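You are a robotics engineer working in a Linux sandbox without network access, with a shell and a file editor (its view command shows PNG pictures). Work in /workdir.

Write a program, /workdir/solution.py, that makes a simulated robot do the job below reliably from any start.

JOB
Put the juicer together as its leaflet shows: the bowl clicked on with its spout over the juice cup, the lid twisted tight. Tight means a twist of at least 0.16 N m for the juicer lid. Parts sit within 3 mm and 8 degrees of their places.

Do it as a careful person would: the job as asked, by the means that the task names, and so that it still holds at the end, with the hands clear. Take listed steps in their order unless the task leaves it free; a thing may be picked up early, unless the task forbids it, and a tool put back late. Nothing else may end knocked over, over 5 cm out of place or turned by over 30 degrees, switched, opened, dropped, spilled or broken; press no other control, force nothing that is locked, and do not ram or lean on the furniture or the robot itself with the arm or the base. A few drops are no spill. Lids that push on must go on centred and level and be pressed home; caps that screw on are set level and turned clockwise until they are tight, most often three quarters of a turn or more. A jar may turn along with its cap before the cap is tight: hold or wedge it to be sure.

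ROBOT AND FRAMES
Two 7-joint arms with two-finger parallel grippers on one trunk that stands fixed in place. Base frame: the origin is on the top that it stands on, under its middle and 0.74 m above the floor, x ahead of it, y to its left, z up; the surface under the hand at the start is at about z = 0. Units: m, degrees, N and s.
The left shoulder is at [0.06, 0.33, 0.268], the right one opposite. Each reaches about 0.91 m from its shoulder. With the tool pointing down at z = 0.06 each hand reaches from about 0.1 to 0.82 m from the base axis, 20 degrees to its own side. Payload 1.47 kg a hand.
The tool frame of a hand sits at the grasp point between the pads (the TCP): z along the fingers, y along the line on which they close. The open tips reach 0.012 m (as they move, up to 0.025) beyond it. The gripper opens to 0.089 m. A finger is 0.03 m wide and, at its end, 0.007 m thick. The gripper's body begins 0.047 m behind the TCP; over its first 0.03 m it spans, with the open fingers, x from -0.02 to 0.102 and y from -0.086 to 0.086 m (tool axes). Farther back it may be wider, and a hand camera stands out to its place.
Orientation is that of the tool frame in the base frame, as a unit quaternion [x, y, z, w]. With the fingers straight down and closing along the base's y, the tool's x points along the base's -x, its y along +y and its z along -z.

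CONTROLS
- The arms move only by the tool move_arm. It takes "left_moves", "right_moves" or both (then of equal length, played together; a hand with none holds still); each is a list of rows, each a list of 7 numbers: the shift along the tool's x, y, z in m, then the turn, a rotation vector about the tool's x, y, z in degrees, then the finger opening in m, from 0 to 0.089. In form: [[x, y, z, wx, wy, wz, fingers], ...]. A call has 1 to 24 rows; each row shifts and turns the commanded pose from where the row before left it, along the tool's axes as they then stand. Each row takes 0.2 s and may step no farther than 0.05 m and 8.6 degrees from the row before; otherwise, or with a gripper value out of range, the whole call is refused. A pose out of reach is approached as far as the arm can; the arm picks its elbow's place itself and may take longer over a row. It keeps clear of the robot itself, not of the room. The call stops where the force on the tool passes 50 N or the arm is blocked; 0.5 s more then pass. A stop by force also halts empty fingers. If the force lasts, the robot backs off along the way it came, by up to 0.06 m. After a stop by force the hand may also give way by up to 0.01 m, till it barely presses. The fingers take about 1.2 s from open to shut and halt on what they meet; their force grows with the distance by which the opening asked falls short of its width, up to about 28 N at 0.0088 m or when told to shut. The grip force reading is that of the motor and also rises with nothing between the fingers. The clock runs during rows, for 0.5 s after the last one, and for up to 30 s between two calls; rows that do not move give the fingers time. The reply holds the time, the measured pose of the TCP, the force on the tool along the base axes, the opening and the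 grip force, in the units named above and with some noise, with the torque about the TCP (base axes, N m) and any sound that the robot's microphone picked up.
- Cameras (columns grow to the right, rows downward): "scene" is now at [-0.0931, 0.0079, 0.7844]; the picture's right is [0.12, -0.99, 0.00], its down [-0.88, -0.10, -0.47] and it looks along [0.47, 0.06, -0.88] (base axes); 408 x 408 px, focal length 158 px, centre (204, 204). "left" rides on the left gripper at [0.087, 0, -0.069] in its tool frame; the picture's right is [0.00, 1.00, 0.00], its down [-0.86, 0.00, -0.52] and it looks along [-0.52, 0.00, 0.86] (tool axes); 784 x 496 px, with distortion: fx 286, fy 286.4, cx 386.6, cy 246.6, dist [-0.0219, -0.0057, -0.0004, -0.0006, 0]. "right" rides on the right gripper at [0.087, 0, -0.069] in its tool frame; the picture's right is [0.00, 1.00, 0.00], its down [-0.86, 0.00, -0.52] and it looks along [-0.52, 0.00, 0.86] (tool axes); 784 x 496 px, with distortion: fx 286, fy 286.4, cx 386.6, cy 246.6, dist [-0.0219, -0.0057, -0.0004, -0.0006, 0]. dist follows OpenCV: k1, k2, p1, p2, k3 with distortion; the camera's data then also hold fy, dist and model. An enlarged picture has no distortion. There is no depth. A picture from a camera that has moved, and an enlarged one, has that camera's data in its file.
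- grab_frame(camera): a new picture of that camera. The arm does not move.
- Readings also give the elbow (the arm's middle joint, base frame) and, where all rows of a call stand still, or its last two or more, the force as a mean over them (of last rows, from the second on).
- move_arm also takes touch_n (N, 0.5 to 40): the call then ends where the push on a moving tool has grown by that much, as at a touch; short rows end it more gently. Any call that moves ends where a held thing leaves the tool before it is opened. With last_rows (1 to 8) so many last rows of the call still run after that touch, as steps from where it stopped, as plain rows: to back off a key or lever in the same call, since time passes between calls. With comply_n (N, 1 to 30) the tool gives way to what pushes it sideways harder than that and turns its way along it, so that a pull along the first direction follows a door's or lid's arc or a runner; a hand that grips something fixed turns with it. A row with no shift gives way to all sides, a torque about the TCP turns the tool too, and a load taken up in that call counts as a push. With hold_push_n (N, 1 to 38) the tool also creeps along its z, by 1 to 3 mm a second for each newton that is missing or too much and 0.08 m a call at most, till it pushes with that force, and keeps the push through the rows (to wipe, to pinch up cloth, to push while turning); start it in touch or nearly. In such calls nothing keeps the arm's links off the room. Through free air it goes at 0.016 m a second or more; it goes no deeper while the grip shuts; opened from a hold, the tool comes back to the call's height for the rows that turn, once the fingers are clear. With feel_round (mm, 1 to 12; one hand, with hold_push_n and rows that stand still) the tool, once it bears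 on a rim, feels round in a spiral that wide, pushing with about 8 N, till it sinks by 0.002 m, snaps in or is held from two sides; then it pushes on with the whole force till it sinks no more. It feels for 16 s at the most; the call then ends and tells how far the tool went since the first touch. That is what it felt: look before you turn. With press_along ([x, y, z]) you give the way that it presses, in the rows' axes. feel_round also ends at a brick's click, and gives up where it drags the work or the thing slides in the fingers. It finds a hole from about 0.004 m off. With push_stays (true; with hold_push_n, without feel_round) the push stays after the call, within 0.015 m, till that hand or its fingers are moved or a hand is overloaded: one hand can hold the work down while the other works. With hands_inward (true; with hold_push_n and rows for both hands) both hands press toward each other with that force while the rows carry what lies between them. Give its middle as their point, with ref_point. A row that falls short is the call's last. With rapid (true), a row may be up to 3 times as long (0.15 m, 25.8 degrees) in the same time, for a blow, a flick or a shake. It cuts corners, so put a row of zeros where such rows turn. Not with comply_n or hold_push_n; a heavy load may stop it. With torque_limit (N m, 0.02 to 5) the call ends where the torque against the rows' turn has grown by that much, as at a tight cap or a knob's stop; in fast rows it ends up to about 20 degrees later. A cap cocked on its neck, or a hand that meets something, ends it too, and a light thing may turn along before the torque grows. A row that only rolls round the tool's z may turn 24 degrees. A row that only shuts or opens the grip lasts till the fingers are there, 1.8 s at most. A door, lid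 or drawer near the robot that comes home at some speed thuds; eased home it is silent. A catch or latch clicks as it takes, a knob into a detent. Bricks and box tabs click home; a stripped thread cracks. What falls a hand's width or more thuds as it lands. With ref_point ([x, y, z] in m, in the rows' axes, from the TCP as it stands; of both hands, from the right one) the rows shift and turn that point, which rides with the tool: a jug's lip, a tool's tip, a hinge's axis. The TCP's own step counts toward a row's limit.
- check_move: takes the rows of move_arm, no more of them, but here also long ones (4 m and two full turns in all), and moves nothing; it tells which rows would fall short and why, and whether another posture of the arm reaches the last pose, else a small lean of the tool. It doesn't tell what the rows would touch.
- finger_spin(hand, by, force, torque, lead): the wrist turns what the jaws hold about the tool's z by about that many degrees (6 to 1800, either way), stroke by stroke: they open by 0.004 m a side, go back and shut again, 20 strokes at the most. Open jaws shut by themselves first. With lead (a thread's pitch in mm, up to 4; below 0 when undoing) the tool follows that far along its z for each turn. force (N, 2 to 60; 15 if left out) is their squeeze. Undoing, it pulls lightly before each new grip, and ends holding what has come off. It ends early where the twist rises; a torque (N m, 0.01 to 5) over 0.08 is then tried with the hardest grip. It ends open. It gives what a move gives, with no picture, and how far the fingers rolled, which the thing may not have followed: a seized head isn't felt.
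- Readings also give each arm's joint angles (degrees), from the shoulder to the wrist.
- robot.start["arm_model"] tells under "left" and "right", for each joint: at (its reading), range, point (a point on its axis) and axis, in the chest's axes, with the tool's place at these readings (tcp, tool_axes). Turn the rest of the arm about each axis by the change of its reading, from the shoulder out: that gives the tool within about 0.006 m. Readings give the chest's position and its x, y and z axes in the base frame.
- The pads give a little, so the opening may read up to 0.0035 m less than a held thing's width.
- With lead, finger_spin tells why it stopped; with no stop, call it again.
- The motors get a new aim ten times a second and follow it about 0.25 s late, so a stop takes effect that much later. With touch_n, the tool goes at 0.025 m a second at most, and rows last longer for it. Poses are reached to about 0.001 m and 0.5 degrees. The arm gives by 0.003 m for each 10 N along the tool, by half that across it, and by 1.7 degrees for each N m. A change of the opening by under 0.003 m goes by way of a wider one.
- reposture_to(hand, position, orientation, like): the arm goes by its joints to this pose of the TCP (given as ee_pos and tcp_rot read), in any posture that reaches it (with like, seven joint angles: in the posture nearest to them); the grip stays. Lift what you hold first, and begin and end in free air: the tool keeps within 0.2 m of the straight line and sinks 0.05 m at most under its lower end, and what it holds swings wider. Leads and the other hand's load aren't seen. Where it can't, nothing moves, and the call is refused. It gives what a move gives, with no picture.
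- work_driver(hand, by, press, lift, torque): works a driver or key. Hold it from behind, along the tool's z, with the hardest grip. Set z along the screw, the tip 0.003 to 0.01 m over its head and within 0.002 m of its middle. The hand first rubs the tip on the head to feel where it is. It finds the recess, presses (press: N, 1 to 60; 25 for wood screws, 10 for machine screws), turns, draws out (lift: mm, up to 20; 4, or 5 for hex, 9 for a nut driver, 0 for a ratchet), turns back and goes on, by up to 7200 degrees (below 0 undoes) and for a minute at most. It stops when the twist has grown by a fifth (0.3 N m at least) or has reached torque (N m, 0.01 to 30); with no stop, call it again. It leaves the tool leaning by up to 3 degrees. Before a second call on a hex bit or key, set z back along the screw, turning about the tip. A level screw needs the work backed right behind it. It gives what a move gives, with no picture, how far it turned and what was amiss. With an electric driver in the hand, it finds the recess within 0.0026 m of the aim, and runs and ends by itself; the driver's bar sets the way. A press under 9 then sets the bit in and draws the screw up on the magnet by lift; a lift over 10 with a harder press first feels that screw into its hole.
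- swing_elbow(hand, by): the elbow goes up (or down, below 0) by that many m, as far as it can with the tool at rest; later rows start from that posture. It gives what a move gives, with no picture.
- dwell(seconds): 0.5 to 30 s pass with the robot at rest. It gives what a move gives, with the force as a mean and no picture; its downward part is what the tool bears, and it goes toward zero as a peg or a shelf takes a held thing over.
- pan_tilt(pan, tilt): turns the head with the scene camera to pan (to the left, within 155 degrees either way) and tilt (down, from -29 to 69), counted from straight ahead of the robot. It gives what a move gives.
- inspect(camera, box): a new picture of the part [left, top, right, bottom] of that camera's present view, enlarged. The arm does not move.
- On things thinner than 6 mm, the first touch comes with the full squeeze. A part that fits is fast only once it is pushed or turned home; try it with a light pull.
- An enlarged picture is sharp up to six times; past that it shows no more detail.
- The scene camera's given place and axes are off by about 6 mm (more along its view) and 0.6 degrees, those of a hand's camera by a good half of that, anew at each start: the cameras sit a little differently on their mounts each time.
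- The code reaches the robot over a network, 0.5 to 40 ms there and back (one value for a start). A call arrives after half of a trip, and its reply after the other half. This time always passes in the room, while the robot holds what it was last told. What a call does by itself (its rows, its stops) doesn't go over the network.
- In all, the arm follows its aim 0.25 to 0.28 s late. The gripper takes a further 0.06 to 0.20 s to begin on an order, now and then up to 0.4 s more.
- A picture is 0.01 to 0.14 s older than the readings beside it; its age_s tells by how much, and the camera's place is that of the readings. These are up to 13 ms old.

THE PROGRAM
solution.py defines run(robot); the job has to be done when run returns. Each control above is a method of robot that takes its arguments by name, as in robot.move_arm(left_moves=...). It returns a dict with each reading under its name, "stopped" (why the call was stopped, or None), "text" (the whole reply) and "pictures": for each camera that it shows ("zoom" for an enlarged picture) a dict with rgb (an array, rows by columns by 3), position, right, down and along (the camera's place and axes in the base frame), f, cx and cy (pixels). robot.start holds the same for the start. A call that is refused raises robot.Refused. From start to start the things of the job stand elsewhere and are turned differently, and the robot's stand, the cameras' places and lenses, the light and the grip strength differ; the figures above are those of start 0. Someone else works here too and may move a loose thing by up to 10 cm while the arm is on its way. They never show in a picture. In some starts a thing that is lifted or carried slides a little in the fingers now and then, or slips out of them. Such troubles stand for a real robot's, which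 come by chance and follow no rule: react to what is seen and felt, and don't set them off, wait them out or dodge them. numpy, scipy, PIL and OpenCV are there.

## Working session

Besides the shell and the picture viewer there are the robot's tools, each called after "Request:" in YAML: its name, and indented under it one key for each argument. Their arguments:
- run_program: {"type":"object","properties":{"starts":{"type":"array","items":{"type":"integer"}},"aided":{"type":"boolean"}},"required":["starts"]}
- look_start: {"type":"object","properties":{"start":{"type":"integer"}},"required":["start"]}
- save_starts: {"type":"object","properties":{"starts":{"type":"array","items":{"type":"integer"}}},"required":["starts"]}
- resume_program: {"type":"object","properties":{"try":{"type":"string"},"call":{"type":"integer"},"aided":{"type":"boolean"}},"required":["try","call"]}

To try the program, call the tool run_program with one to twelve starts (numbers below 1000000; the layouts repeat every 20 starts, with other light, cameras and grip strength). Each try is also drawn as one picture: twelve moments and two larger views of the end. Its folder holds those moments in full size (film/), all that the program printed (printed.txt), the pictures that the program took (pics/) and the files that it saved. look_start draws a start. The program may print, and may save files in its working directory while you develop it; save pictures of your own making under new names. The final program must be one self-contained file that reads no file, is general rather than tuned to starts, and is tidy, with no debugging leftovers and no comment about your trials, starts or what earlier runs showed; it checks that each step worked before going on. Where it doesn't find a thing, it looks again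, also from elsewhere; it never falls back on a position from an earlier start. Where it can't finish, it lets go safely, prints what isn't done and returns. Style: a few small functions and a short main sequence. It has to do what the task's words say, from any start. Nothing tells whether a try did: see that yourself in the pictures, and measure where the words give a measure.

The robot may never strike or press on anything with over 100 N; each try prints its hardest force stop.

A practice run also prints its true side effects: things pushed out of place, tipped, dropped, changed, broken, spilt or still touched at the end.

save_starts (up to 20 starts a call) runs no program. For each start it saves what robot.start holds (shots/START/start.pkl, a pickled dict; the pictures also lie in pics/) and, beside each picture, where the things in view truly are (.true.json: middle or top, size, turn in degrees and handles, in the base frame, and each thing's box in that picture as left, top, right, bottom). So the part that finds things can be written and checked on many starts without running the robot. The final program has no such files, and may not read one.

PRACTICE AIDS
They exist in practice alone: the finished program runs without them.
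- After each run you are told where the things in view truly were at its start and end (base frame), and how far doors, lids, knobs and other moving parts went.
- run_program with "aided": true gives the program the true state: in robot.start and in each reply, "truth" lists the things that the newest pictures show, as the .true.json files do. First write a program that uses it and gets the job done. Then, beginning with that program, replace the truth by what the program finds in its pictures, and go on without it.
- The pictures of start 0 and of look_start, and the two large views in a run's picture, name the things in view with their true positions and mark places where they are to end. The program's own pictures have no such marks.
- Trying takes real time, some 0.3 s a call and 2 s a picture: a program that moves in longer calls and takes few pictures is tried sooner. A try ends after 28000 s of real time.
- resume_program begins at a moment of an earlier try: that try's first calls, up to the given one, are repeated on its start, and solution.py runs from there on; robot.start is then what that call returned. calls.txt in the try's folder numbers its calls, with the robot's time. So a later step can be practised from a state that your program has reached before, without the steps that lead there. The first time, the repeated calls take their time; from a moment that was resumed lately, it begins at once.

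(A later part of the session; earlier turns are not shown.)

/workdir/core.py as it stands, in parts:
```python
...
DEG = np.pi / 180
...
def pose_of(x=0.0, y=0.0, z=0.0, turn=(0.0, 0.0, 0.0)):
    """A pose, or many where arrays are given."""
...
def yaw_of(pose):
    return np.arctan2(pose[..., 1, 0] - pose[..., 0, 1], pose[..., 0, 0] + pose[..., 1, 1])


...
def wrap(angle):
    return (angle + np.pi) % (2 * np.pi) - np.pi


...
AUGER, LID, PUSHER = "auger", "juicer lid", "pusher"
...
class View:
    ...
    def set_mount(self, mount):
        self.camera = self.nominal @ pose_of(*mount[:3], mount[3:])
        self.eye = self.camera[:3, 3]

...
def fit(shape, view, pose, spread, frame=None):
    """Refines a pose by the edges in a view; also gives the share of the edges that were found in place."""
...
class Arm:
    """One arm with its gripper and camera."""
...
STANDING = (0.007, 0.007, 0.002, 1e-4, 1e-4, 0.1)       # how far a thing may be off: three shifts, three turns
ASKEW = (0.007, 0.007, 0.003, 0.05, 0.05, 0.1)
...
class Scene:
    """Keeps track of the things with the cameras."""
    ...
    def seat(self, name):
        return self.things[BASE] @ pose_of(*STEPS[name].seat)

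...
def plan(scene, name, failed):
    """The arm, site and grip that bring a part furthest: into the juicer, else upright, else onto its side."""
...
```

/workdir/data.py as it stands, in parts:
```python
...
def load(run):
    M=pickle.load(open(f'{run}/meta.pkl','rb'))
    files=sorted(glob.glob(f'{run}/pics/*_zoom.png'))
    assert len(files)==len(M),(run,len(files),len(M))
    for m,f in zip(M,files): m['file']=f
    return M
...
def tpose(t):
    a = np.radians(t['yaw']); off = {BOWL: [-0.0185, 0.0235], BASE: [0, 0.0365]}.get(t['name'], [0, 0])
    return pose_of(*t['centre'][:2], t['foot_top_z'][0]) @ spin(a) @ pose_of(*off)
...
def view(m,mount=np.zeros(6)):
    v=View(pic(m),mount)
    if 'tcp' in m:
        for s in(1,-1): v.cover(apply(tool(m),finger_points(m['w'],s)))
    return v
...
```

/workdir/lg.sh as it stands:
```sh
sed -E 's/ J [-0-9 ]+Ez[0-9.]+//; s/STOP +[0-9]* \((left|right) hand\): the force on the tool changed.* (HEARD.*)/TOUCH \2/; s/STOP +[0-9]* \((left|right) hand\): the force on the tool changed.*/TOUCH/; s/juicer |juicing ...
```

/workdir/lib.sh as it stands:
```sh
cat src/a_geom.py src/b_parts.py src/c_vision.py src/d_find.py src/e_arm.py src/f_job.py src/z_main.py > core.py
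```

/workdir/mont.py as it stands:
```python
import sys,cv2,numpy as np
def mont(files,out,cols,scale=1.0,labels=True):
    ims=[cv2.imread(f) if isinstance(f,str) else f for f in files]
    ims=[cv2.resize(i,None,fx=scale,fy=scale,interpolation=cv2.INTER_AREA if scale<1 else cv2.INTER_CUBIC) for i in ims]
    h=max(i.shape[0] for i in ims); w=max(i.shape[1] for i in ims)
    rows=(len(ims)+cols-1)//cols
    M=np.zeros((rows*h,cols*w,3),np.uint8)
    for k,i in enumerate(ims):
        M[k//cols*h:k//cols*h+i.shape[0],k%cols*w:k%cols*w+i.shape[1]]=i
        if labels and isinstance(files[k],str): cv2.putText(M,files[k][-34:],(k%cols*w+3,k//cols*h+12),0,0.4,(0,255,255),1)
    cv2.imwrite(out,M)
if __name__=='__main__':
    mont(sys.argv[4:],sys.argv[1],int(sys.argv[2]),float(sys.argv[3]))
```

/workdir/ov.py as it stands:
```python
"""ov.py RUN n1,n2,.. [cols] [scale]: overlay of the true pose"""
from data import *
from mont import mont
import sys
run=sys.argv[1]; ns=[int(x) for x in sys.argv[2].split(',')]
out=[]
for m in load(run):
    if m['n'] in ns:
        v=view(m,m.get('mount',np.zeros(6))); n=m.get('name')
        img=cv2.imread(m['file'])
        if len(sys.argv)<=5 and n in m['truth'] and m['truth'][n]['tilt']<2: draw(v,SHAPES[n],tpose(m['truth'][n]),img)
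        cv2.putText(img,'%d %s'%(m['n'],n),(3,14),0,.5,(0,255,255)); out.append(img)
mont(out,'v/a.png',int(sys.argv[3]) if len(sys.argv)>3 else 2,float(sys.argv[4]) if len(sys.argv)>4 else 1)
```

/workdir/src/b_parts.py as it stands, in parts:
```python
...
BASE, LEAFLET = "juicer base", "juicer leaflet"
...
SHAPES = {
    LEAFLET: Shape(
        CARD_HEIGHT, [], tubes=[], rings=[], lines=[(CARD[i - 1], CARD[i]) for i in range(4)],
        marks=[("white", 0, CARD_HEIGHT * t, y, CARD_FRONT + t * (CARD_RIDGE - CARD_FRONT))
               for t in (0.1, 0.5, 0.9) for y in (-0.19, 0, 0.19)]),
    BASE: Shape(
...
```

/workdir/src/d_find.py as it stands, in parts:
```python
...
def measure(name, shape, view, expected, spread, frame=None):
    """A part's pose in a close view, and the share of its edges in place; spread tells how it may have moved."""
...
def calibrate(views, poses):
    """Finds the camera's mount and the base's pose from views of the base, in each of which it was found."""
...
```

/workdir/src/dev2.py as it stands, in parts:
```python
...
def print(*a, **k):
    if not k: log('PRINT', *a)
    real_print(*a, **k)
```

```bash
cd /workdir; for d in runs/020_start2 runs/021_start*; do echo == $d; grep -E "CAL" $d/log.txt; done; W=150 bash lg.sh runs/021_start3 | grep -E "^  (LOAD|JUICER|ON|MOVED|FAIL)|PRINT|PLAN|HEARD" | head -80
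```

```text
== runs/020_start2
  CAL left [-1.99  3.49 -1.59  0.06 -0.13 -0.27] d(-0.1 -0.1 0.0) dy-0.3 Tt0
  CAL right [-3.23 -1.11 -3.99  0.12  0.03 -0.15] d(-0.8 0.2 0.0) dy0.6 Tt0
== runs/021_start0
  CAL left [-2.08 -2.27 -3.34 -0.17  0.21 -0.31] d(-0.3 -0.1 0.0) dy0.1 Tt0
  CAL right [ 3.87  0.51 -3.81  0.14  0.23 -0.18] d(0.2 0.2 0.0) dy-0.7 Tt0
== runs/021_start1
  CAL left [ 3.11 -0.47  0.77  0.14  0.09  0.12] d(-0.7 0.9 0.0) dy0.8 Tt0
  CAL right [ 0.37 -6.94  3.72 -0.85  0.82 -0.6 ] d(-0.5 1.9 0.0) dy0.4 Tt0
== runs/021_start3
  CAL left [-1.54 -1.41  4.26 -0.09 -0.19  0.51] d(-0.3 -0.4 0.0) dy-2.5 Tt0
  CAL right [ 0.72  0.98  1.11  0.12 -0.44 -0.09] d(0.4 0.2 0.0) dy-0.9 Tt0
== runs/021_start4
  CAL left [ 1.06  2.94  4.42  0.08 -0.36 -0.05] d(0.3 -0.5 0.0) dy-0.5 Tt0
  CAL right [-0.56  3.55 -0.44  0.18  0.21  0.05] d(0.5 -1.1 0.0) dy-0.5 Tt0
== runs/021_start5
  CAL left [ 2.06  1.05  3.99 -0.33 -0.02 -0.02] d(-0.3 0.3 0.0) dy-0.1 Tt0
  CAL right [ 1.21 -1.11 -2.65 -0.06  0.44 -0.24] d(-0.9 -0.5 0.0) dy-0.0 Tt0
== runs/021_start6
  CAL left [-0.3  -2.77 -1.82 -0.08 -0.29 -0.24] d(-0.3 -0.5 0.0) dy-0.6 Tt0
  CAL right [-0.44 -2.48  5.28 -0.16  0.46 -0.35] d(-0.2 0.8 0.0) dy1.1 Tt0
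PLAN cup left 0 (322.0 489.4 0.5 y62 t0.0) lean 10
  LOAD cup (265.0 226.4 35.7 y-34 t1.8) d(-0.4 0.4 -0.3) Tt2 [0.56, 0.89, 0.89] slid 7.0
  JUICER True d(-0.7 -0.6 0.0) dy-0.9 Tt0 [0.72, 0.72]
  LOAD cup (265.7 224.4 21.1 y-34 t0.2) d(-0.4 0.5 0.1) Tt0 [0.77, 0.76, 0.65] slid 0.3
  JUICER True d(-0.6 -0.6 0.0) dy-0.9 Tt0 [0.76, 0.76]
  ON cup ('(-0.3 0.8 0.3 y-0 t1.0)', 'd(0.7 -0.4 0.3) Tt0', True) [0.86, 0.86, 0.86]
PRINT the cup is in place
PLAN bowl right 0 (307.1 -202.7 2.9 y116 t0.0) lean 0
PRINT the bowl has left the fingers; trying again
PLAN bowl left 0 (195.3 38.9 1.6 y-169 t0.0) lean 0
  LOAD bowl (308.7 132.7 161.7 y-153 t0.3) d(0.5 0.2 -0.3) dy0.1 Tt0 [0.86, 0.76, 0.74] slid 1.2
  JUICER True d(-0.1 -0.5 0.0) dy-0.9 Tt0 [0.47, 0.47]
  LOAD bowl (310.4 133.2 140.4 y-154 t0.2) d(0.5 0.2 0.4) dy-0.3 Tt0 [0.83, 0.83, 0.7] slid 0.3
  JUICER True d(-0.2 -0.6 0.0) dy-1.0 Tt0 [0.5, 0.51]
87 149s l click>press (304.6 85.8 183.7 y175 t0.3) F [-2.7, 4.4, 6.2] Tz 0.02 w5.3  HEARD snap
  ON bowl ('(0.4 -0.7 -0.7 y0 t0.4)', 'd(0.9 0.4 -0.7) dy0.1 Tt0', True) [0.88, 0.85, 0.86]
PRINT the bowl is in place
PLAN cage left 0 (454.5 527.6 2.2 y-73 t0.0) lean 0
  LOAD cage (308.3 134.5 215.5 y-144 t1.6) d(0.6 -0.5 -0.5) Tt1 [0.68, 0.83, 0.83] slid 1.6
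  JUICER True d(-0.3 -0.3 0.0) dy-0.9 Tt0 [0.66, 0.65]
  LOAD cage (309.1 135.5 193.2 y-144 t0.2) d(0.2 -0.5 -0.8) Tt0 [0.84, 0.85, 0.85] slid 0.6
  JUICER True d(-0.0 -0.6 0.0) dy-0.9 Tt0 [0.65, 0.66]
  JUICER True d(-0.0 -0.4 0.0) dy-0.8 Tt0 [0.74, 0.75]
  ON cage ('(0.1 -0.1 -0.1 y0 t0.1)', 'd(0.4 0.1 -0.1) Tt0', True) [0.74, 0.75, 0.92, 0.92, 0.65]
PRINT the cage is in place
PLAN sieve right 0 (482.5 -366.0 3.2 y-172 t0.0) lean 10
  LOAD sieve (309.2 133.8 217.3 y166 t1.4) d(1.2 -0.1 -0.7) Tt1 [0.6, 0.64, 0.73] slid 2.4
  JUICER True d(0.2 -0.3 0.0) dy0.5 Tt0 [0.62, 0.53]
  LOAD sieve (309.3 136.1 193.6 y167 t0.2) d(1.2 0.2 -0.4) Tt0 [0.82, 0.78, 0.81] slid 0.6
  JUICER True d(0.4 -0.3 0.0) dy0.9 Tt0 [0.69, 0.69]
  JUICER True d(0.5 -0.3 0.0) dy1.1 Tt0 [0.75, 0.79]
  ON sieve ('(-4.7 1.6 0.5 y0 t1.0)', 'd(4.4 3.2 0.5) !! Tt0', False) [0.75, 0.79, 0.63, 0.83, 0.67]
  JUICER True d(-0.5 -0.5 0.0) dy1.1 Tt0 [0.8, 0.8]
  ON sieve ('(0.3 1.2 0.3 y0 t0.5)', 'd(-0.5 0.1 0.2) Tt0', True) [0.8, 0.8, 0.61, 0.82, 0.69]
PRINT the sieve is in place
PLAN auger right 0 (288.9 -423.6 2.7 y-88 t0.0) lean 0
  LOAD auger (302.0 127.4 208.4 y-112 t6.2) d(-2.8 -4.0 -3.8) !! Tt1 [0.44, 0.62, 0.63] slid 12.2
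  JUICER True d(-0.5 -0.7 0.0) dy1.2 Tt0 [0.68, 0.52]
  LOAD auger (309.0 135.0 194.6 y-112 t0.8) d(-1.7 -3.6 -3.4) !! Tt5 [0.74, 0.62, 0.7] slid 0.6
  JUICER True d(-0.4 -0.4 0.0) dy1.2 Tt0 [0.67, 0.68]
  LOAD auger (314.3 139.9 217.6 y-112 t5.2) d(0.4 -0.0 -1.6) Tt5 [0.62, 0.76, 0.61] slid 7.4
  JUICER True d(-0.2 -0.2 0.0) dy1.1 Tt0 [0.77, 0.57]
  LOAD auger (309.8 133.7 191.5 y-112 t0.2) d(0.9 -0.2 -1.5) Tt1 [0.69, 0.72, 0.78] slid 0.7
  JUICER True d(-0.1 -0.6 0.0) dy1.4 Tt0 [0.74, 0.73]
  JUICER True d(0.2 -0.8 0.0) dy0.6 Tt0 [0.74, 0.74]
  ON auger ('(2.3 0.3 -1.4 y-0 t1.4)', 'd(-0.4 -1.1 -1.4) Tt0', True) [0.74, 0.74, 0.75, 0.6, 0.69]
PRINT the auger is in place
PLAN lid left 1 (445.3 396.2 0.6 y110 t0.0) lean 40
  LOAD lid (217.8 -48.1 29.1 y60 t0.2) d(-0.1 -0.1 0.1) Tt0 [0.93, 0.94, 0.94] slid 0.9
PLAN lid right 0 (218.7 -48.3 0.3 y60 t0.1) lean 0
  LOAD lid (310.4 133.3 216.8 y-172 t1.0) d(-2.0 0.3 0.8) Tt0 [0.56, 0.62, 0.54] slid 0.5
  JUICER True d(0.5 0.6 0.0) dy0.2 Tt0 [0.73, 0.73]
  LOAD lid (314.1 136.4 192.9 y-173 t0.9) d(1.6 0.4 -0.1) Tt1 [0.52, 0.55, 0.68] slid 4.7
  JUICER True d(0.5 0.7 0.0) dy0.0 Tt0 [0.72, 0.58]
  ON lid ('(2.4 -2.7 -0.2 y-0 t0.4)', 'd(-0.2 0.3 -0.2) Tt0', False) [0.53, 0.95, 0.95]
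PLAN lid right 0 (306.7 137.5 172.8 y-153 t0.4) lean 0
268 384s r  (308.2 136.2 252.8 y-113 t0.5) F [-0.1, 0.4, -3.9] Tz 0.02 w46.4  HEARD pop
  LOAD lid (310.0 137.5 216.5 y-33 t0.3) d(1.2 0.3 -0.5) Tt0 [0.5, 0.65, 0.72] slid 1.2
  JUICER True d(-3.6 -2.8 0.0) dy4.2 !! Tt0 [0.37, 0.42]
  LOAD lid (302.5 134.9 215.5 y-33 t0.4) d(0.7 1.0 -0.5) Tt1 [0.78, 0.78, 0.84] slid 0.8
  JUICER True d(-3.3 -0.7 0.0) dy4.7 !! Tt0 [0.51, 0.48]
  LOAD lid (303.0 137.2 215.2 y-33 t0.3) d(1.0 1.0 0.2) Tt0 [0.78, 0.79, 0.76] slid 0.6
  JUICER True d(-2.8 -0.2 0.0) dy4.8 Tt0 [0.51, 0.45]
  LOAD lid (302.5 138.2 213.7 y-32 t0.5) d(0.8 1.3 -0.3) Tt1 [0.8, 0.8, 0.82] slid 0.3
  JUICER True d(-3.3 0.1 0.0) dy4.5 !! Tt0 [0.56, 0.5]
PRINT the lid does not go in; setting it down
PRINT the right hand did not get through; trying again
PLAN lid right 2 (222.5 -42.8 75.5 y180 t180.0) lean 135
PRINT the fingers met something at the lid; trying again
PLAN lid right 2 (218.6 -42.0 86.8 y-111 t179.2) lean 135
PRINT the fingers met something at the lid; trying again
PLAN lid right 2 (218.0 -41.2 88.8 y-156 t179.2) lean 135
PRINT the fingers met something at the lid; trying again
PLAN lid right 2 (218.5 -41.3 87.9 y-63 t179.4) lean 135
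PRINT the fingers met something at the lid; trying again
PLAN lid right 2 (219.5 -41.8 83.8 y37 t179.7) lean 135
PRINT the fingers met something at the lid; trying again
PLAN lid right 2 (218.8 -40.7 87.4 y121 t179.5) lean 135
PRINT the fingers met something at the lid; trying again
PLAN lid right 2 (219.5 -40.2 87.4 y-26 t179.7) lean 135
```

```bash
cd /workdir; cat data.py; ls runs/021_start1; sed -n 195,206p runs/021_start1/calls.txt | cut -c1-260; python ov.py runs/021_start1 25,28,30,33 2 1
```

```text
import pickle,cv2,glob,numpy as np
def load(run):
    M=pickle.load(open(f'{run}/meta.pkl','rb'))
    files=sorted(glob.glob(f'{run}/pics/*_zoom.png'))
    assert len(files)==len(M),(run,len(files),len(M))
    for m,f in zip(M,files): m['file']=f
    return M
def pic(m):
    return dict(m['pic'],rgb=cv2.imread(m['file'])[...,::-1])
from core import *
np.set_printoptions(precision=4,suppress=True,linewidth=200)
def tpose(t):
    a = np.radians(t['yaw']); off = {BOWL: [-0.0185, 0.0235], BASE: [0, 0.0365]}.get(t['name'], [0, 0])
    return pose_of(*t['centre'][:2], t['foot_top_z'][0]) @ spin(a) @ pose_of(*off)
def tool(m): return pose_of(*m['tcp'],Rotation.from_quat(m['rot']).as_rotvec())
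def view(m,mount=np.zeros(6)):
    v=View(pic(m),mount)
    if 'tcp' in m:
        for s in(1,-1): v.cover(apply(tool(m),finger_points(m['w'],s)))
    return v
def draw(v,shape,pose,img=None,col=(0,255,255)):
    if img is None:
        img=(v.image**2*255).astype('u1')[...,::-1].copy(); img[v.open==0]=img[v.open==0]//2+[60,0,0]
    E,k=outline(shape,apply(inv(pose),v.eye[None])[0],0.003); E=E[k]
    for u in v.project(apply(pose,E[:,:3])): cv2.circle(img,tuple(np.round(np.clip(u,-999,1999)).astype(int).tolist()),1,col,-1)
    return img
def fmt(T): return '(%.1f %.1f %.1f y%.1f t%.1f)' % (*T[:3, 3] * 1000, yaw_of(T) / DEG, tilt_of(T) / DEG)
calls.txt
film
film.png
log.txt
meta.pkl
pics
printed.txt
solution.py
195 284.8 s check_move
196 284.8 s check_move
197 284.9 s check_move
198 284.9 s check_move
199 284.9 s check_move
200 284.9 s check_move
201 285.0 s check_move
202 285.0 s check_move
203 285.0 s check_move
204 285.0 s check_move
205 287.1 s move_arm
206 288.6 s move_arm
```

View /workdir/v/a.png

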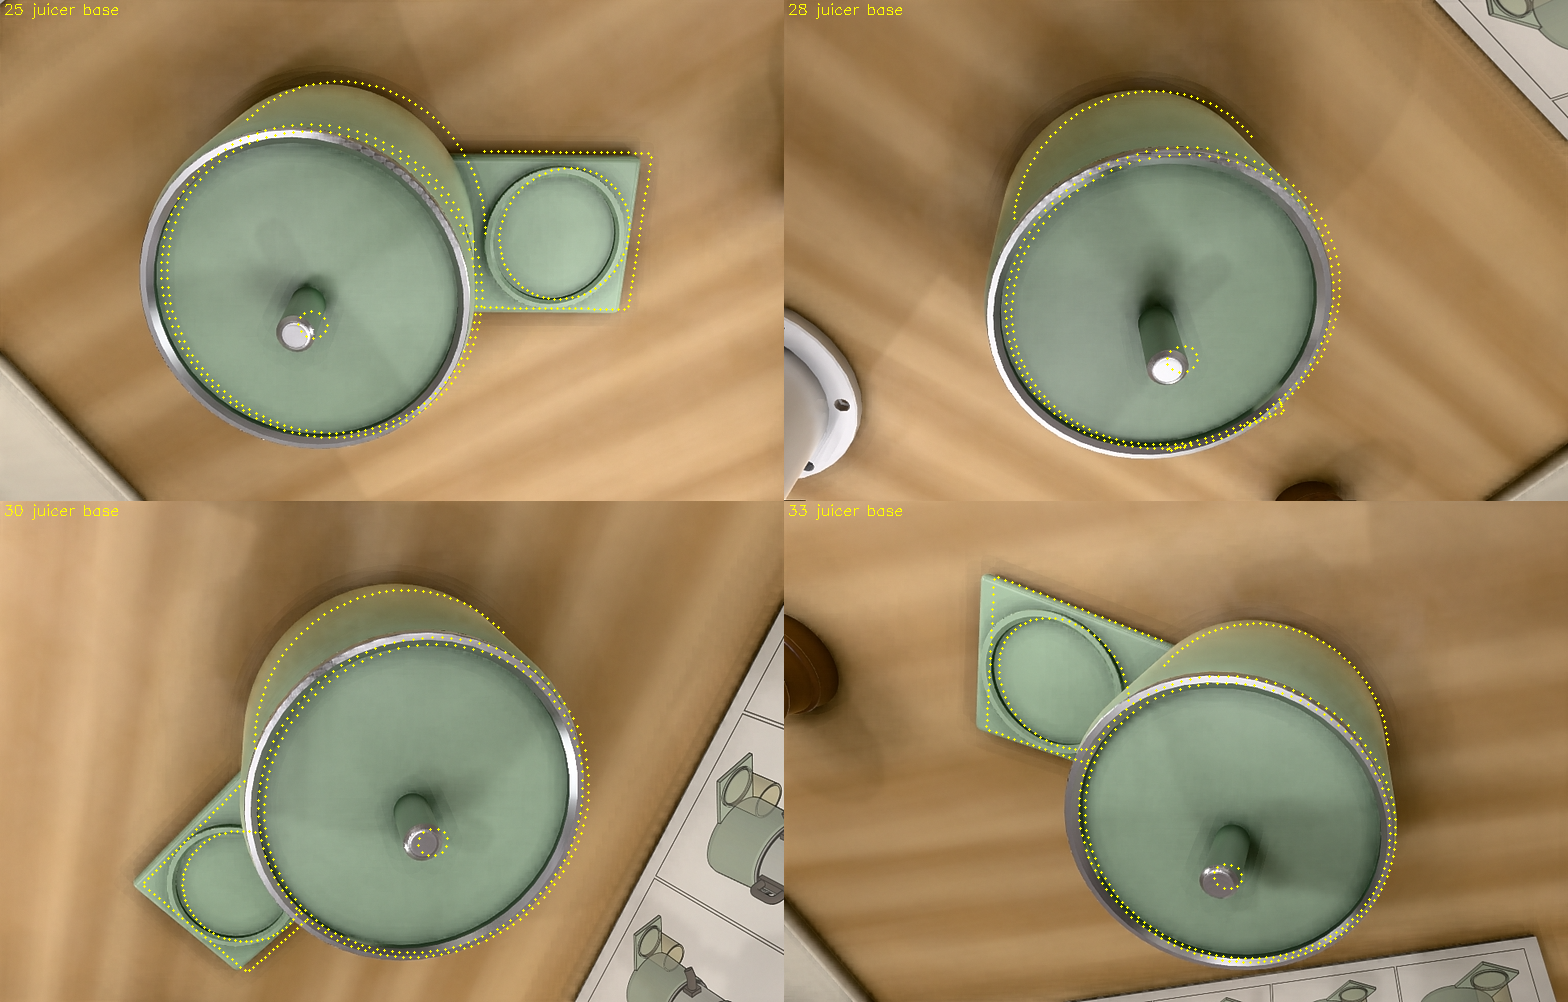

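```bash
cd /workdir; cat > t16.py <<'E'
from data import *
import sys
for run in sys.argv[1:]:
    M=load(run)
    for side in('left','right'):
        ms=[m for m in M if m['cam']==side and 'calibrate' in m['stack']][-4:]
        vs=[view(m) for m in ms]; T=tpose(ms[0]['truth'][BASE])
        ps=[measure(BASE,SHAPES[BASE],v,T,ASKEW)[0] for v in vs]
        mount,pose,share=calibrate(vs,ps)
        print(run,side,(mount*[1e3,1e3,1e3,57,57,57]).round(2),((pose-T)[:2,3]*1000).round(1),'%.2f'%share)
        for v in vs:
            p,s=fit(SHAPES[BASE],v,pose,STANDING)
            print('   ',((p-pose)[:3,3]*1000).round(1),'%.1f'%(wrap(yaw_of(p)-yaw_of(pose))/DEG),'%.2f'%s,end='')
        print()
E
python t16.py runs/021_start1 runs/021_start3 runs/021_start6; grep -n "check_move" runs/021_start1/calls.txt | wc -l; W=170 bash lg.sh runs/021_start6 | grep -B14 -A12 "does not click"
```

```text
runs/021_start1 left [ 2.99 -0.44  0.66  0.14  0.1   0.19] [-0.8  0.9] 0.76
    [-0.3  0.2 -0.2] -0.0 0.73    [ 0.5 -0.1  0.3] 0.3 0.75    [-0.   0.   0.3] -0.3 0.83    [0.1 0.  0.3] -0.3 0.90
runs/021_start1 right [ 1.94 -4.31  5.83 -0.28  0.44 -0.13] [-0.8  1.8] 0.83
    [-0.   0.   0.3] 0.7 0.80    [0.1 0.  0.2] 0.1 0.94    [-0.  -0.1 -0.1] 0.1 0.80    [ 0.  -0.  -0.1] -0.2 0.78
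runs/021_start3 left [-2.4  -1.18  4.3  -0.05  0.02  0.26] [-0.1 -0.4] 0.84
    [-0.1  0.1  0.2] 0.5 0.77    [ 0.2 -0.3  0.5] 0.5 0.94    [-0.1  0.2  0. ] -0.0 0.84    [ 0.  -0.1 -0.1] -0.2 0.82
runs/021_start3 right [ 0.7   1.15  1.06  0.16 -0.42 -0.12] [0.4 0.2] 0.77
    [-0.1  0.1 -0.3] -0.2 0.84    [0.1 0.1 0.1] -0.1 0.81    [ 0.3 -0.3 -0.6] 0.1 0.72    [-0.2  0.1  0.5] 0.1 0.74
runs/021_start6 left [-0.21 -2.71 -1.7  -0.06 -0.31 -0.27] [-0.3 -0.5] 0.83
    [-0.  -0.   0.2] 0.6 0.75    [-0.   0.1 -0.3] 1.0 0.84    [-0. -0.  0.] 0.1 0.85    [0.  0.1 0.1] -0.1 0.84
runs/021_start6 right [-1.61 -4.94  1.38 -0.87  0.65  0.07] [-0.9  0.4] 0.49
    [ 0.  -0.  -0.4] 1.1 0.64    [0.2 0.8 1.1] 0.1 0.62    [-0.4 -0.5  0.8] -0.4 0.58    [0.2 0.1 1.4] 0.4 0.57
38
80 133s r  (302.5 -374.2 109.7 y-149 t0.2) F [0.0, 0.2, -1.9] Tz 0.0 w4.8  
81 138s r lower>travel (309.4 -34.6 244.7 y-149 t0.2) F [0.3, -0.2, -1.9] Tz -0.02 w4.8  
  LOAD bowl (282.9 8.0 159.6 y-118 t0.5) d(-0.6 1.2 1.6) dy0.8 Tt0 [0.81, 0.81, 0.81] slid 0.4
  JUICER True d(-1.1 0.5 0.0) dy-1.0 Tt0 [0.47, 0.49]
83 140s r lower (307.3 -34.9 223.8 y-149 t0.4) F [-0.1, 0.0, -2.5] Tz 0.0 w4.8  
  LOAD bowl (281.4 8.9 138.9 y-23 t0.2) d(-0.2 1.7 1.9) dy96.9 Tt1 [0.69, 0.71, 0.51] slid 0.3
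  JUICER True d(-1.1 0.5 0.0) dy-1.2 Tt0 [0.46, 0.47]
85 145s r lower (234.8 -13.1 221.5 y115 t0.2) F [-0.7, 0.1, -1.7] Tz -0.02 w4.8  
86 147s r lower (235.1 -13.2 208.2 y114 t0.5) F [2.0, 1.1, -1.3] Tz -0.01 w4.8  
87 149s r lower (235.4 -12.8 187.0 y114 t0.7) F [2.1, -0.1, -1.1] Tz -0.07 w4.8  
88 151s r press (235.3 -12.7 185.7 y114 t0.5) F [1.1, 0.2, 3.4] Tz -0.01 w4.8  
89 152s r click>press (235.3 -12.5 185.7 y114 t0.6) F [0.3, -2.0, 6.4] Tz -0.01 w4.8  
90 154s r click>press (235.5 -12.5 185.6 y114 t0.7) F [-0.4, -3.0, 11.9] Tz -0.01 w4.8  
91 155s r click>press (236.2 -12.6 185.7 y114 t0.6) F [-1.2, -6.2, 18.5] Tz 0.06 w4.8  
PRINT the bowl does not click; setting it down
92 156s r put_down>travel (235.2 -12.4 206.8 y114 t0.5) F [0.8, 0.4, -1.8] Tz -0.01 w4.8  
93 161s r put_down>travel (251.0 -375.6 115.5 y154 t0.2) F [0.8, -0.5, -1.3] Tz 0.0 w4.8  
  LOAD bowl (269.4 -327.7 30.4 y-176 t3.4) d(-1.3 2.8 4.4) dy1.2 !! Tt3 [0.5, 0.8, 0.8] slid 4.7
95 165s r put_down (323.7 -347.2 106.6 y-111 t3.5) F [0.1, 0.8, -1.7] Tz 0.0 w4.8  
96 167s r put_down (323.8 -348.1 90.1 y-111 t3.4) F [-0.7, -0.2, -1.3] Tz 0.03 w4.8 TOUCH
97 169s r put_down>let_go>fingers (323.8 -348.2 90.2 y-111 t3.6) F [0.1, -0.2, -0.4] Tz 0.01 w10.6  
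98 170s r put_down>let_go>fingers (323.8 -348.2 90.2 y-111 t3.6) F [0.3, -0.2, -0.2] Tz 0.03 w22.2  
99 171s r put_down>let_go (322.5 -351.2 150.9 y-111 t3.7) F [0.1, -0.5, -0.6] Tz -0.02 w22.2  
100 172s r survey>overview>park>travel (322.5 -351.2 156.5 y-111 t3.6) F [0.4, -0.8, -0.1] Tz -0.01 w22.2  
101 174s r survey>overview>park>travel (430.0 -298.3 420.3 y-180 t7.9) F [0.0, 0.1, -0.7] Tz 0.01 w22.2  
PLAN bowl right 0 (275.7 -330.0 5.1 y-80 t0.6) lean 0
106 181s r pick>travel (323.8 -347.7 158.9 y-110 t0.7) F [-0.7, 0.6, 0.0] Tz 0.02 w30.6  
```

```bash
cd /workdir; grep -E "^(135|118|112|23|5|6) " runs/021_start1/log.txt | cut -c1-220; sed -n 183,186p runs/021_start1/calls.txt; sed -n 192,194p runs/021_start1/calls.txt
cat > /tmp/probe.py <<'E'

def run(robot):
    import pickle
    M=pickle.load(open('/workdir/runs/021_start1/meta.pkl','rb'))
    m=[m for m in M if m['n']==193][0]
    s=Scene(robot); s.things=m['things']; s.mounted=m['mounted']+[AUGER]; s.things[AUGER]=s.seat(AUGER); s.sides=(-0.4,0.7)
    real=Arm.call
    def call(self,c,**k):
        r=real(self,c,**k); print(self.side, r['text'][:420].replace('\n',' ')); return r
    Arm.call=call
    print(robot.start['left_joint angles'])
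    plan(s,LID,[])
E
bash lib.sh; cat core.py /tmp/probe.py > solution.py
```

```text
5 9s l survey>overview>park>travel (429.4 460.2 420.4 y180 t8.0) F [0.5, 1.6, 0.0] Tz 0.01 w88.8 J 30 -28 -36 107 -16 88 -4 Ez0.55  
6 10s l survey>overview>park>travel>lift_elbow (430.0 460.3 419.5 y180 t7.9) F [-0.6, 0.1, 0.3] Tz -0.01 w88.8 J 21 -25 -31 108 -11 86 -8 Ez0.55  
23 53s l calibrate>make_way>park>travel (430.9 461.7 418.4 y180 t7.8) F [-0.2, -0.7, -0.2] Tz 0.02 w88.8 J 15 -23 -27 108 -9 86 -11 Ez0.55  
112 167s l pick (375.2 543.6 160.2 y-170 t0.3) F [0.6, -0.3, 0.4] Tz 0.02 w30.9 J -2 -14 -32 141 -10 51 -16 Ez0.56  
118 179s l lower>travel (215.4 192.2 301.5 y109 t0.2) F [0.2, -0.5, -0.6] Tz 0.0 w6.0 J 38 -56 2 147 2 89 -32 Ez0.48  
135 198s l pick>make_way>park>travel (431.8 460.8 422.0 y180 t7.8) F [0.7, 0.2, -0.1] Tz -0.01 w22.1 J 8 -22 -22 107 -6 86 -13 Ez0.56  
183 270.4 s move_arm
184 270.4 s inspect
185 272.5 s move_arm
186 272.6 s inspect
192 284.3 s move_arm
193 284.3 s inspect
194 284.7 s check_move
```

Request:
resume_program:
  try: "runs/021_start1"
  call: 193
  aided: true

```text
start 1: the program crashed; ended at 284 s after 3 calls; force stops 0; side effects: none; picture: runs/022_start1/film.png
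truly, at the start (base frame, m): juicer base middle [0.241, 0.175, 0.066], turned -31.0 degrees; wiper cage middle [0.366, 0.589, 0.042], turned -90.0 degrees; juicer sieve middle [0.445, -0.305, 0.043], turned -89.0 degrees; auger middle [0.177, -0.004, 0.039], turned -122.0 degrees; pusher middle [0.168, 0.494, 0.042], turned 107.0 degrees; juice cup middle [0.244, 0.601, 0.037], turned -9.0 degrees; juicing bowl middle [0.419, -0.184, 0.047], turned -89.0 degrees; juicer lid middle [0.362, 0.459, 0.041], turned -90.0 degrees; juicer leaflet middle [0.5, 0.139, 0.133], turned -90.0 degrees; right juicer tray middle [0.344, -0.232, 0.006], turned -89.0 degrees
truly, at the end (base frame, m): juicer base middle [0.241, 0.175, 0.066], turned -31.0 degrees; wiper cage middle [0.261, 0.207, 0.142], turned -169.0 degrees; juicer sieve middle [0.261, 0.208, 0.143], turned -121.0 degrees; auger middle [0.26, 0.207, 0.143], turned -98.0 degrees; pusher middle [0.17, 0.491, 0.042], turned 107.0 degrees; juice cup middle [0.209, 0.122, 0.042], turned -46.0 degrees; juicing bowl middle [0.264, 0.176, 0.143], turned -30.0 degrees; juicer lid middle [0.362, 0.459, 0.041], turned -90.0 degrees; juicer leaflet middle [0.5, 0.139, 0.133], turned -90.0 degrees; left juicer tray middle [0.267, 0.523, 0.006], turned -90.0 degrees
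[8.0, -22.2, -21.7, 107.0, -6.4, 86.0, -12.8]
left left hand would fall short: row 9, 10 (row 9: the arm would meet the other arm; short by 0.031 m and 6.0 degrees; no clear posture reaches the last pose from here; it does with the tool turned by [-18.0, -24.0, 0.0] degrees about the base axes)
left left hand would fall short: row 10 (row 10: the arm would meet the other arm; short by 0.048 m and 8.0 degrees; no clear posture reaches the last pose from here; it does with the tool turned by [-15.0, -2.0, 0.0] degrees about the base axes)
left left hand would fall short: row 7, 8, 9, 10 (row 7: the arm would meet the other arm; short by 0.023 m and 5.0 degrees; no clear posture reaches the last pose from here; it does with the tool turned by [20.0, -22.0, -4.0] degrees about the base axes)
Traceback (most recent call last):
  File "solution.py", line 1352, in run
    plan(s,LID,[])
    ~~~~^^^^^^^^^^
  File "solution.py", line 1132, in plan
    put, pose = best_seat(scene, choice[0], name, *choice[1:]) if tilt is None else best_spot(scene, choice[0], name, *choice[1:], tilt)
                                                                                    ~~~~~~~~~^^^^^^^^^^^^^^^^^^^^^^^^^^^^^^^^^^^^^^^^^^^
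  File "solution.py", line 1096, in best_spot
    poses = (pose_of(*free_spots(scene, name).T)[:, None] @ TURNS[::2] @ stance).reshape(-1, 4, 4)
                      ~~~~~~~~~~^^^^^^^^^^^^^
  File "solution.py", line 1087, in free_spots
    spots = np.vstack([bare[bare[:, 0] > 0.17], scene.flat_spots])
ValueError: all the input array dimensions except for the concatenation axis must match exactly, but along dimension 1, the array at index 0 has size 2 and the array at index 1 has size 0
```

```bash
cd /workdir; for d in runs/020_start2 runs/021_start{0,3,4,5,6}; do echo == $d; grep "tighten>press" $d/log.txt | sed -E 's/.*\(([-0-9.]+) ([-0-9.]+) ([-0-9.]+) y([-0-9]+) .*F \[(.*)\] Tz ([-0-9.]+).*/\4:\3:\6/' | tr '\n' ' '; echo; done; grep -E "LOAD juicer lid" -B1 runs/021_start3/log.txt | cut -c1-120 | head -12; python - <<'E'
from data import *
print([(m['n'],m.get('name')) for m in load('runs/021_start3') if m.get('name')==LID][:14])
E
```

```text
== runs/020_start2
-92:239.3:0.05 -104:239.0:0.05 -116:238.5:0.05 -128:238.3:0.0 -140:238.0:0.08 -152:237.9:0.02 -164:237.7:0.05 -176:237.4:0.04 172:236.9:0.06 160:236.7:0.03 148:236.4:0.01 136:236.1:0.05 124:235.9:0.05 112:235.6:0.23 108:235.7:0.26 105:235.6:0.31 
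== runs/021_start0
-126:239.0:0.04 -138:238.8:0.02 -150:238.7:0.0 -162:238.4:0.07 -174:238.2:0.06 174:237.6:0.04 162:237.3:0.02 150:237.1:0.07 138:237.0:0.04 126:236.7:0.02 114:236.5:0.02 102:236.0:0.02 90:235.7:0.08 79:235.5:0.17 75:235.4:0.24 71:235.3:0.29 67:235.2:0.3 63:235.1:0.32 
== runs/021_start3
-5:240.4:0.04 -17:240.3:0.03 -29:239.9:-0.01 -41:239.7:0.02 -53:239.4:-0.02 -65:239.1:0.03 -77:238.8:0.0 -89:238.8:0.01 -101:238.6:0.07 -113:238.2:0.1 -117:238.1:0.04 -129:238.0:0.06 -141:237.6:0.02 -153:237.3:0.15 -156:237.4:0.13 -160:237.1:0.1 -164:237.0:0.19 -168:237.0:0.26 -172:236.9:0.27 -176:236.8:0.49 
== runs/021_start4
-96:240.5:0.03 -108:240.2:0.01 -120:240.0:0.02 -132:239.8:0.02 -144:239.6:0.03 -156:239.3:0.06 -168:238.9:0.08 -180:238.7:-0.02 168:238.4:0.0 156:238.1:0.02 144:237.9:0.01 132:237.6:0.04 120:237.4:0.02 108:237.2:0.02 96:236.9:0.19 93:236.8:0.23 89:236.8:0.25 85:236.7:0.32 
== runs/021_start5
-100:238.6:0.06 -111:238.3:0.03 -124:238.1:0.0 -136:237.8:0.03 -147:237.4:0.04 -160:237.1:0.03 -172:236.9:-0.01 176:236.7:-0.06 164:236.4:0.06 152:236.2:0.06 140:235.8:0.06 128:235.5:0.0 116:235.3:0.1 112:235.2:0.15 108:235.2:0.17 105:235.1:0.23 101:235.0:0.25 97:234.9:0.26 93:234.8:0.28 89:234.4:0.39 
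== runs/021_start6
-10:242.1:0.03 -22:241.9:0.02 -35:241.6:0.04 -46:241.4:0.03 -58:241.1:0.0 -70:240.8:0.02 -82:240.6:0.05 -94:240.4:0.02 -107:240.1:0.03 -118:239.8:0.0 -130:239.5:0.02 -142:239.1:0.02 -154:238.9:0.06 -166:238.6:0.23 -170:238.5:0.27 -174:238.4:0.28 -177:238.3:0.43 
205 313s l put_down>travel (213.1 -39.7 94.1 y120 t39.7) F [-0.2, 0.0, -1.4] Tz 0.03 w45.7 J 38 1 41 169 25 -31 -7 Ez0.5
  LOAD juicer lid (217.8 -48.1 29.1 y60 t0.2) d(-0.1 -0.1 0.1) Tt0 [0.93, 0.94, 0.94] slid 0.9
--
227 344s r lower>travel (310.3 133.0 278.7 y8 t0.2) F [-0.5, 0.0, -0.9] Tz -0.02 w45.5 J 41 10 23 97 -4 73 -123 Ez0.55  
  LOAD juicer lid (310.4 133.3 216.8 y-172 t1.0) d(-2.0 0.3 0.8) Tt0 [0.56, 0.62, 0.54] slid 0.5
--
229 346s r lower (308.9 135.1 256.7 y7 t1.0) F [-0.3, -0.8, -0.7] Tz 0.01 w45.5 J 41 10 23 101 -5 69 -122 Ez0.55  
  LOAD juicer lid (314.1 136.4 192.9 y-173 t0.9) d(1.6 0.4 -0.1) Tt1 [0.52, 0.55, 0.68] slid 4.7
--
270 389s r lower>travel (309.6 136.8 278.0 y7 t0.0) F [0.3, 0.7, -4.0] Tz -0.01 w46.4 J 38 11 26 96 -5 74 -121 Ez0.54  
  LOAD juicer lid (310.0 137.5 216.5 y-33 t0.3) d(1.2 0.3 -0.5) Tt0 [0.5, 0.65, 0.72] slid 1.2
--
[(198, 'juicer lid'), (206, 'juicer lid'), (214, 'juicer lid'), (215, 'juicer lid'), (216, 'juicer lid'), (220, 'juicer lid'), (228, 'juicer lid'), (230, 'juicer lid'), (258, 'juicer lid'), (263, 'juicer lid'), (271, 'juicer lid'), (275, 'juicer lid'), (279, 'juicer lid'), (283, 'juicer lid')]
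```

```bash
cd /workdir; python ov.py runs/021_start3 228,230 2 1
```

```text
(no output)
```

View /workdir/v/a.png

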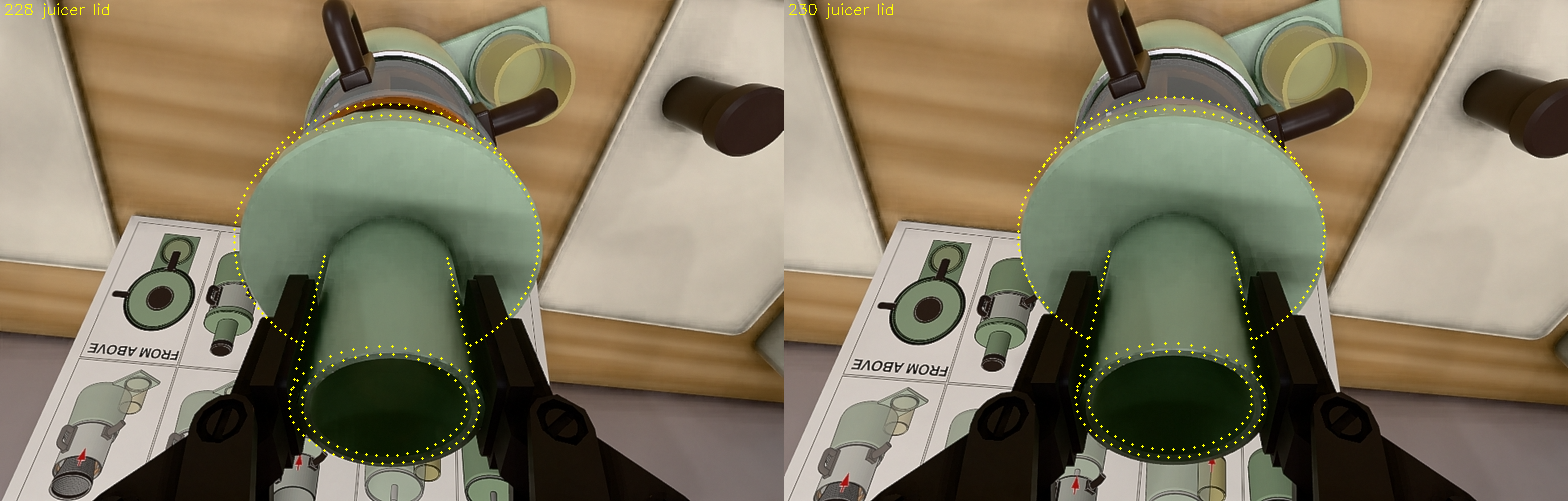

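```bash
cd /workdir; cat > t17.py <<'E'
from data import *
import core,sys,time,os
def cal2(views, poses):
    results=[]
    for i in range(3):
        results.append(calibrate(views, poses))
        mount,pose,share=max(results,key=lambda r:r[2])
        for v in views: v.set_mount(mount)
        poses=[measure(BASE,SHAPES[BASE],v,pose,STANDING)[0] for v in views]
    return results
for run in sys.argv[1:]:
    try: M=load(run)
    except Exception: continue
    for side in('left','right'):
        ms=[m for m in M if m['cam']==side and 'calibrate' in m['stack']][-4:]
        if len(ms)<4: continue
        T=tpose(ms[0]['truth'][BASE]); o=''
        for seed in range(2):
            vs=[view(m) for m in ms]
            ps=[measure(BASE,SHAPES[BASE],v,pose_of(.004,-.004)@T,ASKEW)[0] for v in vs]
            R=cal2(vs,ps); mount,pose,share=max(R,key=lambda r:r[2])
            o+=' | %s %s %s'%(' '.join('%.2f'%r[2] for r in R),(mount*[1e3,1e3,1e3,57,57,57]).round(1),((pose-T)[:2,3]*1000).round(1))
        print(run[5:],side[0],o,flush=True)
E
export OMP_NUM_THREADS=1 OPENBLAS_NUM_THREADS=1; (python t17.py runs/021_start{0,1,3} runs/015_start{7,8} > /tmp/a &  python t17.py runs/021_start{4,5,6} runs/015_start9 runs/020_start2 > /tmp/b; wait); cat /tmp/a /tmp/b | tr -s ' '
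```

```text
021_start0 l | 0.83 0.83 0.83 [-2.3 -2.3 -3.2 -0.2 0.3 -0.3] [-0.3 -0.1] | 0.83 0.83 0.83 [-2.3 -2.3 -3.3 -0.2 0.3 -0.4] [-0.3 -0.1]
021_start0 r | 0.75 0.77 0.77 [ 3.9 0.5 -3.9 0.1 0.2 -0.2] [0.2 0.2] | 0.75 0.76 0.77 [ 3.9 0.5 -3.9 0.1 0.2 -0.2] [0.2 0.2]
021_start1 l | 0.76 0.76 0.76 [ 3. -0.4 0.7 0.1 0.1 0.2] [-0.8 0.9] | 0.76 0.78 0.78 [ 3.1 -0.5 0.8 0.1 0.1 0.1] [-0.7 0.9]
021_start1 r | 0.54 0.83 0.83 [ 1.8 -4.2 5.9 -0.2 0.5 -0.1] [-0.8 1.8] | 0.61 0.83 0.83 [ 1.8 -4.4 5.8 -0.3 0.5 -0.1] [-0.8 1.8]
021_start3 l | 0.74 0.84 0.84 [-2.3 -1. 4.4 0. 0. 0.3] [-0.1 -0.4] | 0.62 0.85 0.84 [-2.4 -1. 4.3 -0. 0. 0.3] [-0.1 -0.4]
021_start3 r | 0.78 0.77 0.76 [ 0.7 1. 1.1 0.1 -0.4 -0.1] [0.4 0.2] | 0.78 0.79 0.79 [ 0.7 1.1 1.1 0.2 -0.4 -0.1] [0.4 0.2]
021_start4 l | 0.75 0.75 0.76 [ 1.7 2.9 4.5 0.1 -0.5 -0.1] [ 0.4 -0.5] | 0.76 0.76 0.77 [ 1.5 3. 4.5 0.1 -0.4 -0.1] [ 0.4 -0.5]
021_start4 r | 0.67 0.66 0.65 [-0.8 3.6 -0.4 0.2 0.3 0.1] [ 0.5 -1. ] | 0.67 0.65 0.66 [-0.9 3.5 -0.3 0.2 0.3 0.1] [ 0.5 -1. ]
021_start5 l | 0.83 0.84 0.83 [ 2. 1.1 4. -0.3 -0. -0. ] [-0.3 0.3] | 0.83 0.83 0.84 [ 2.1 1. 4. -0.3 -0. -0. ] [-0.2 0.3]
021_start5 r | 0.77 0.77 0.77 [ 1.2 -1.1 -2.6 -0.1 0.5 -0.2] [-0.9 -0.5] | 0.77 0.77 0.77 [ 1.2 -1.1 -2.6 -0.1 0.5 -0.2] [-0.9 -0.5]
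021_start6 l | 0.83 0.82 0.82 [-0.3 -2.8 -1.7 -0.1 -0.3 -0.3] [-0.3 -0.5] | 0.82 0.82 0.82 [-0.3 -2.8 -1.7 -0.1 -0.3 -0.3] [-0.3 -0.5]
021_start6 r | 0.80 0.81 0.77 [ 1.2 -3.2 6.4 -0.2 0.1 0.1] [-0.3 0.3] | 0.53 0.80 0.79 [ 0.9 -3.2 6.5 -0.2 0.1 0.1] [-0.4 0.3]
020_start2 l | 0.78 0.79 0.79 [-2. 3.5 -1.6 0.1 -0.1 -0.3] [-0.1 -0.1] | 0.79 0.80 0.79 [-1.9 3.5 -1.6 0.1 -0.1 -0.3] [-0.1 -0.1]
020_start2 r | 0.80 0.79 0.79 [-3.4 -1.2 -4. 0.1 0.1 -0.1] [-0.8 0.2] | 0.79 0.80 0.79 [-3.2 -1.1 -4. 0.1 0. -0.1] [-0.8 0.2]
```

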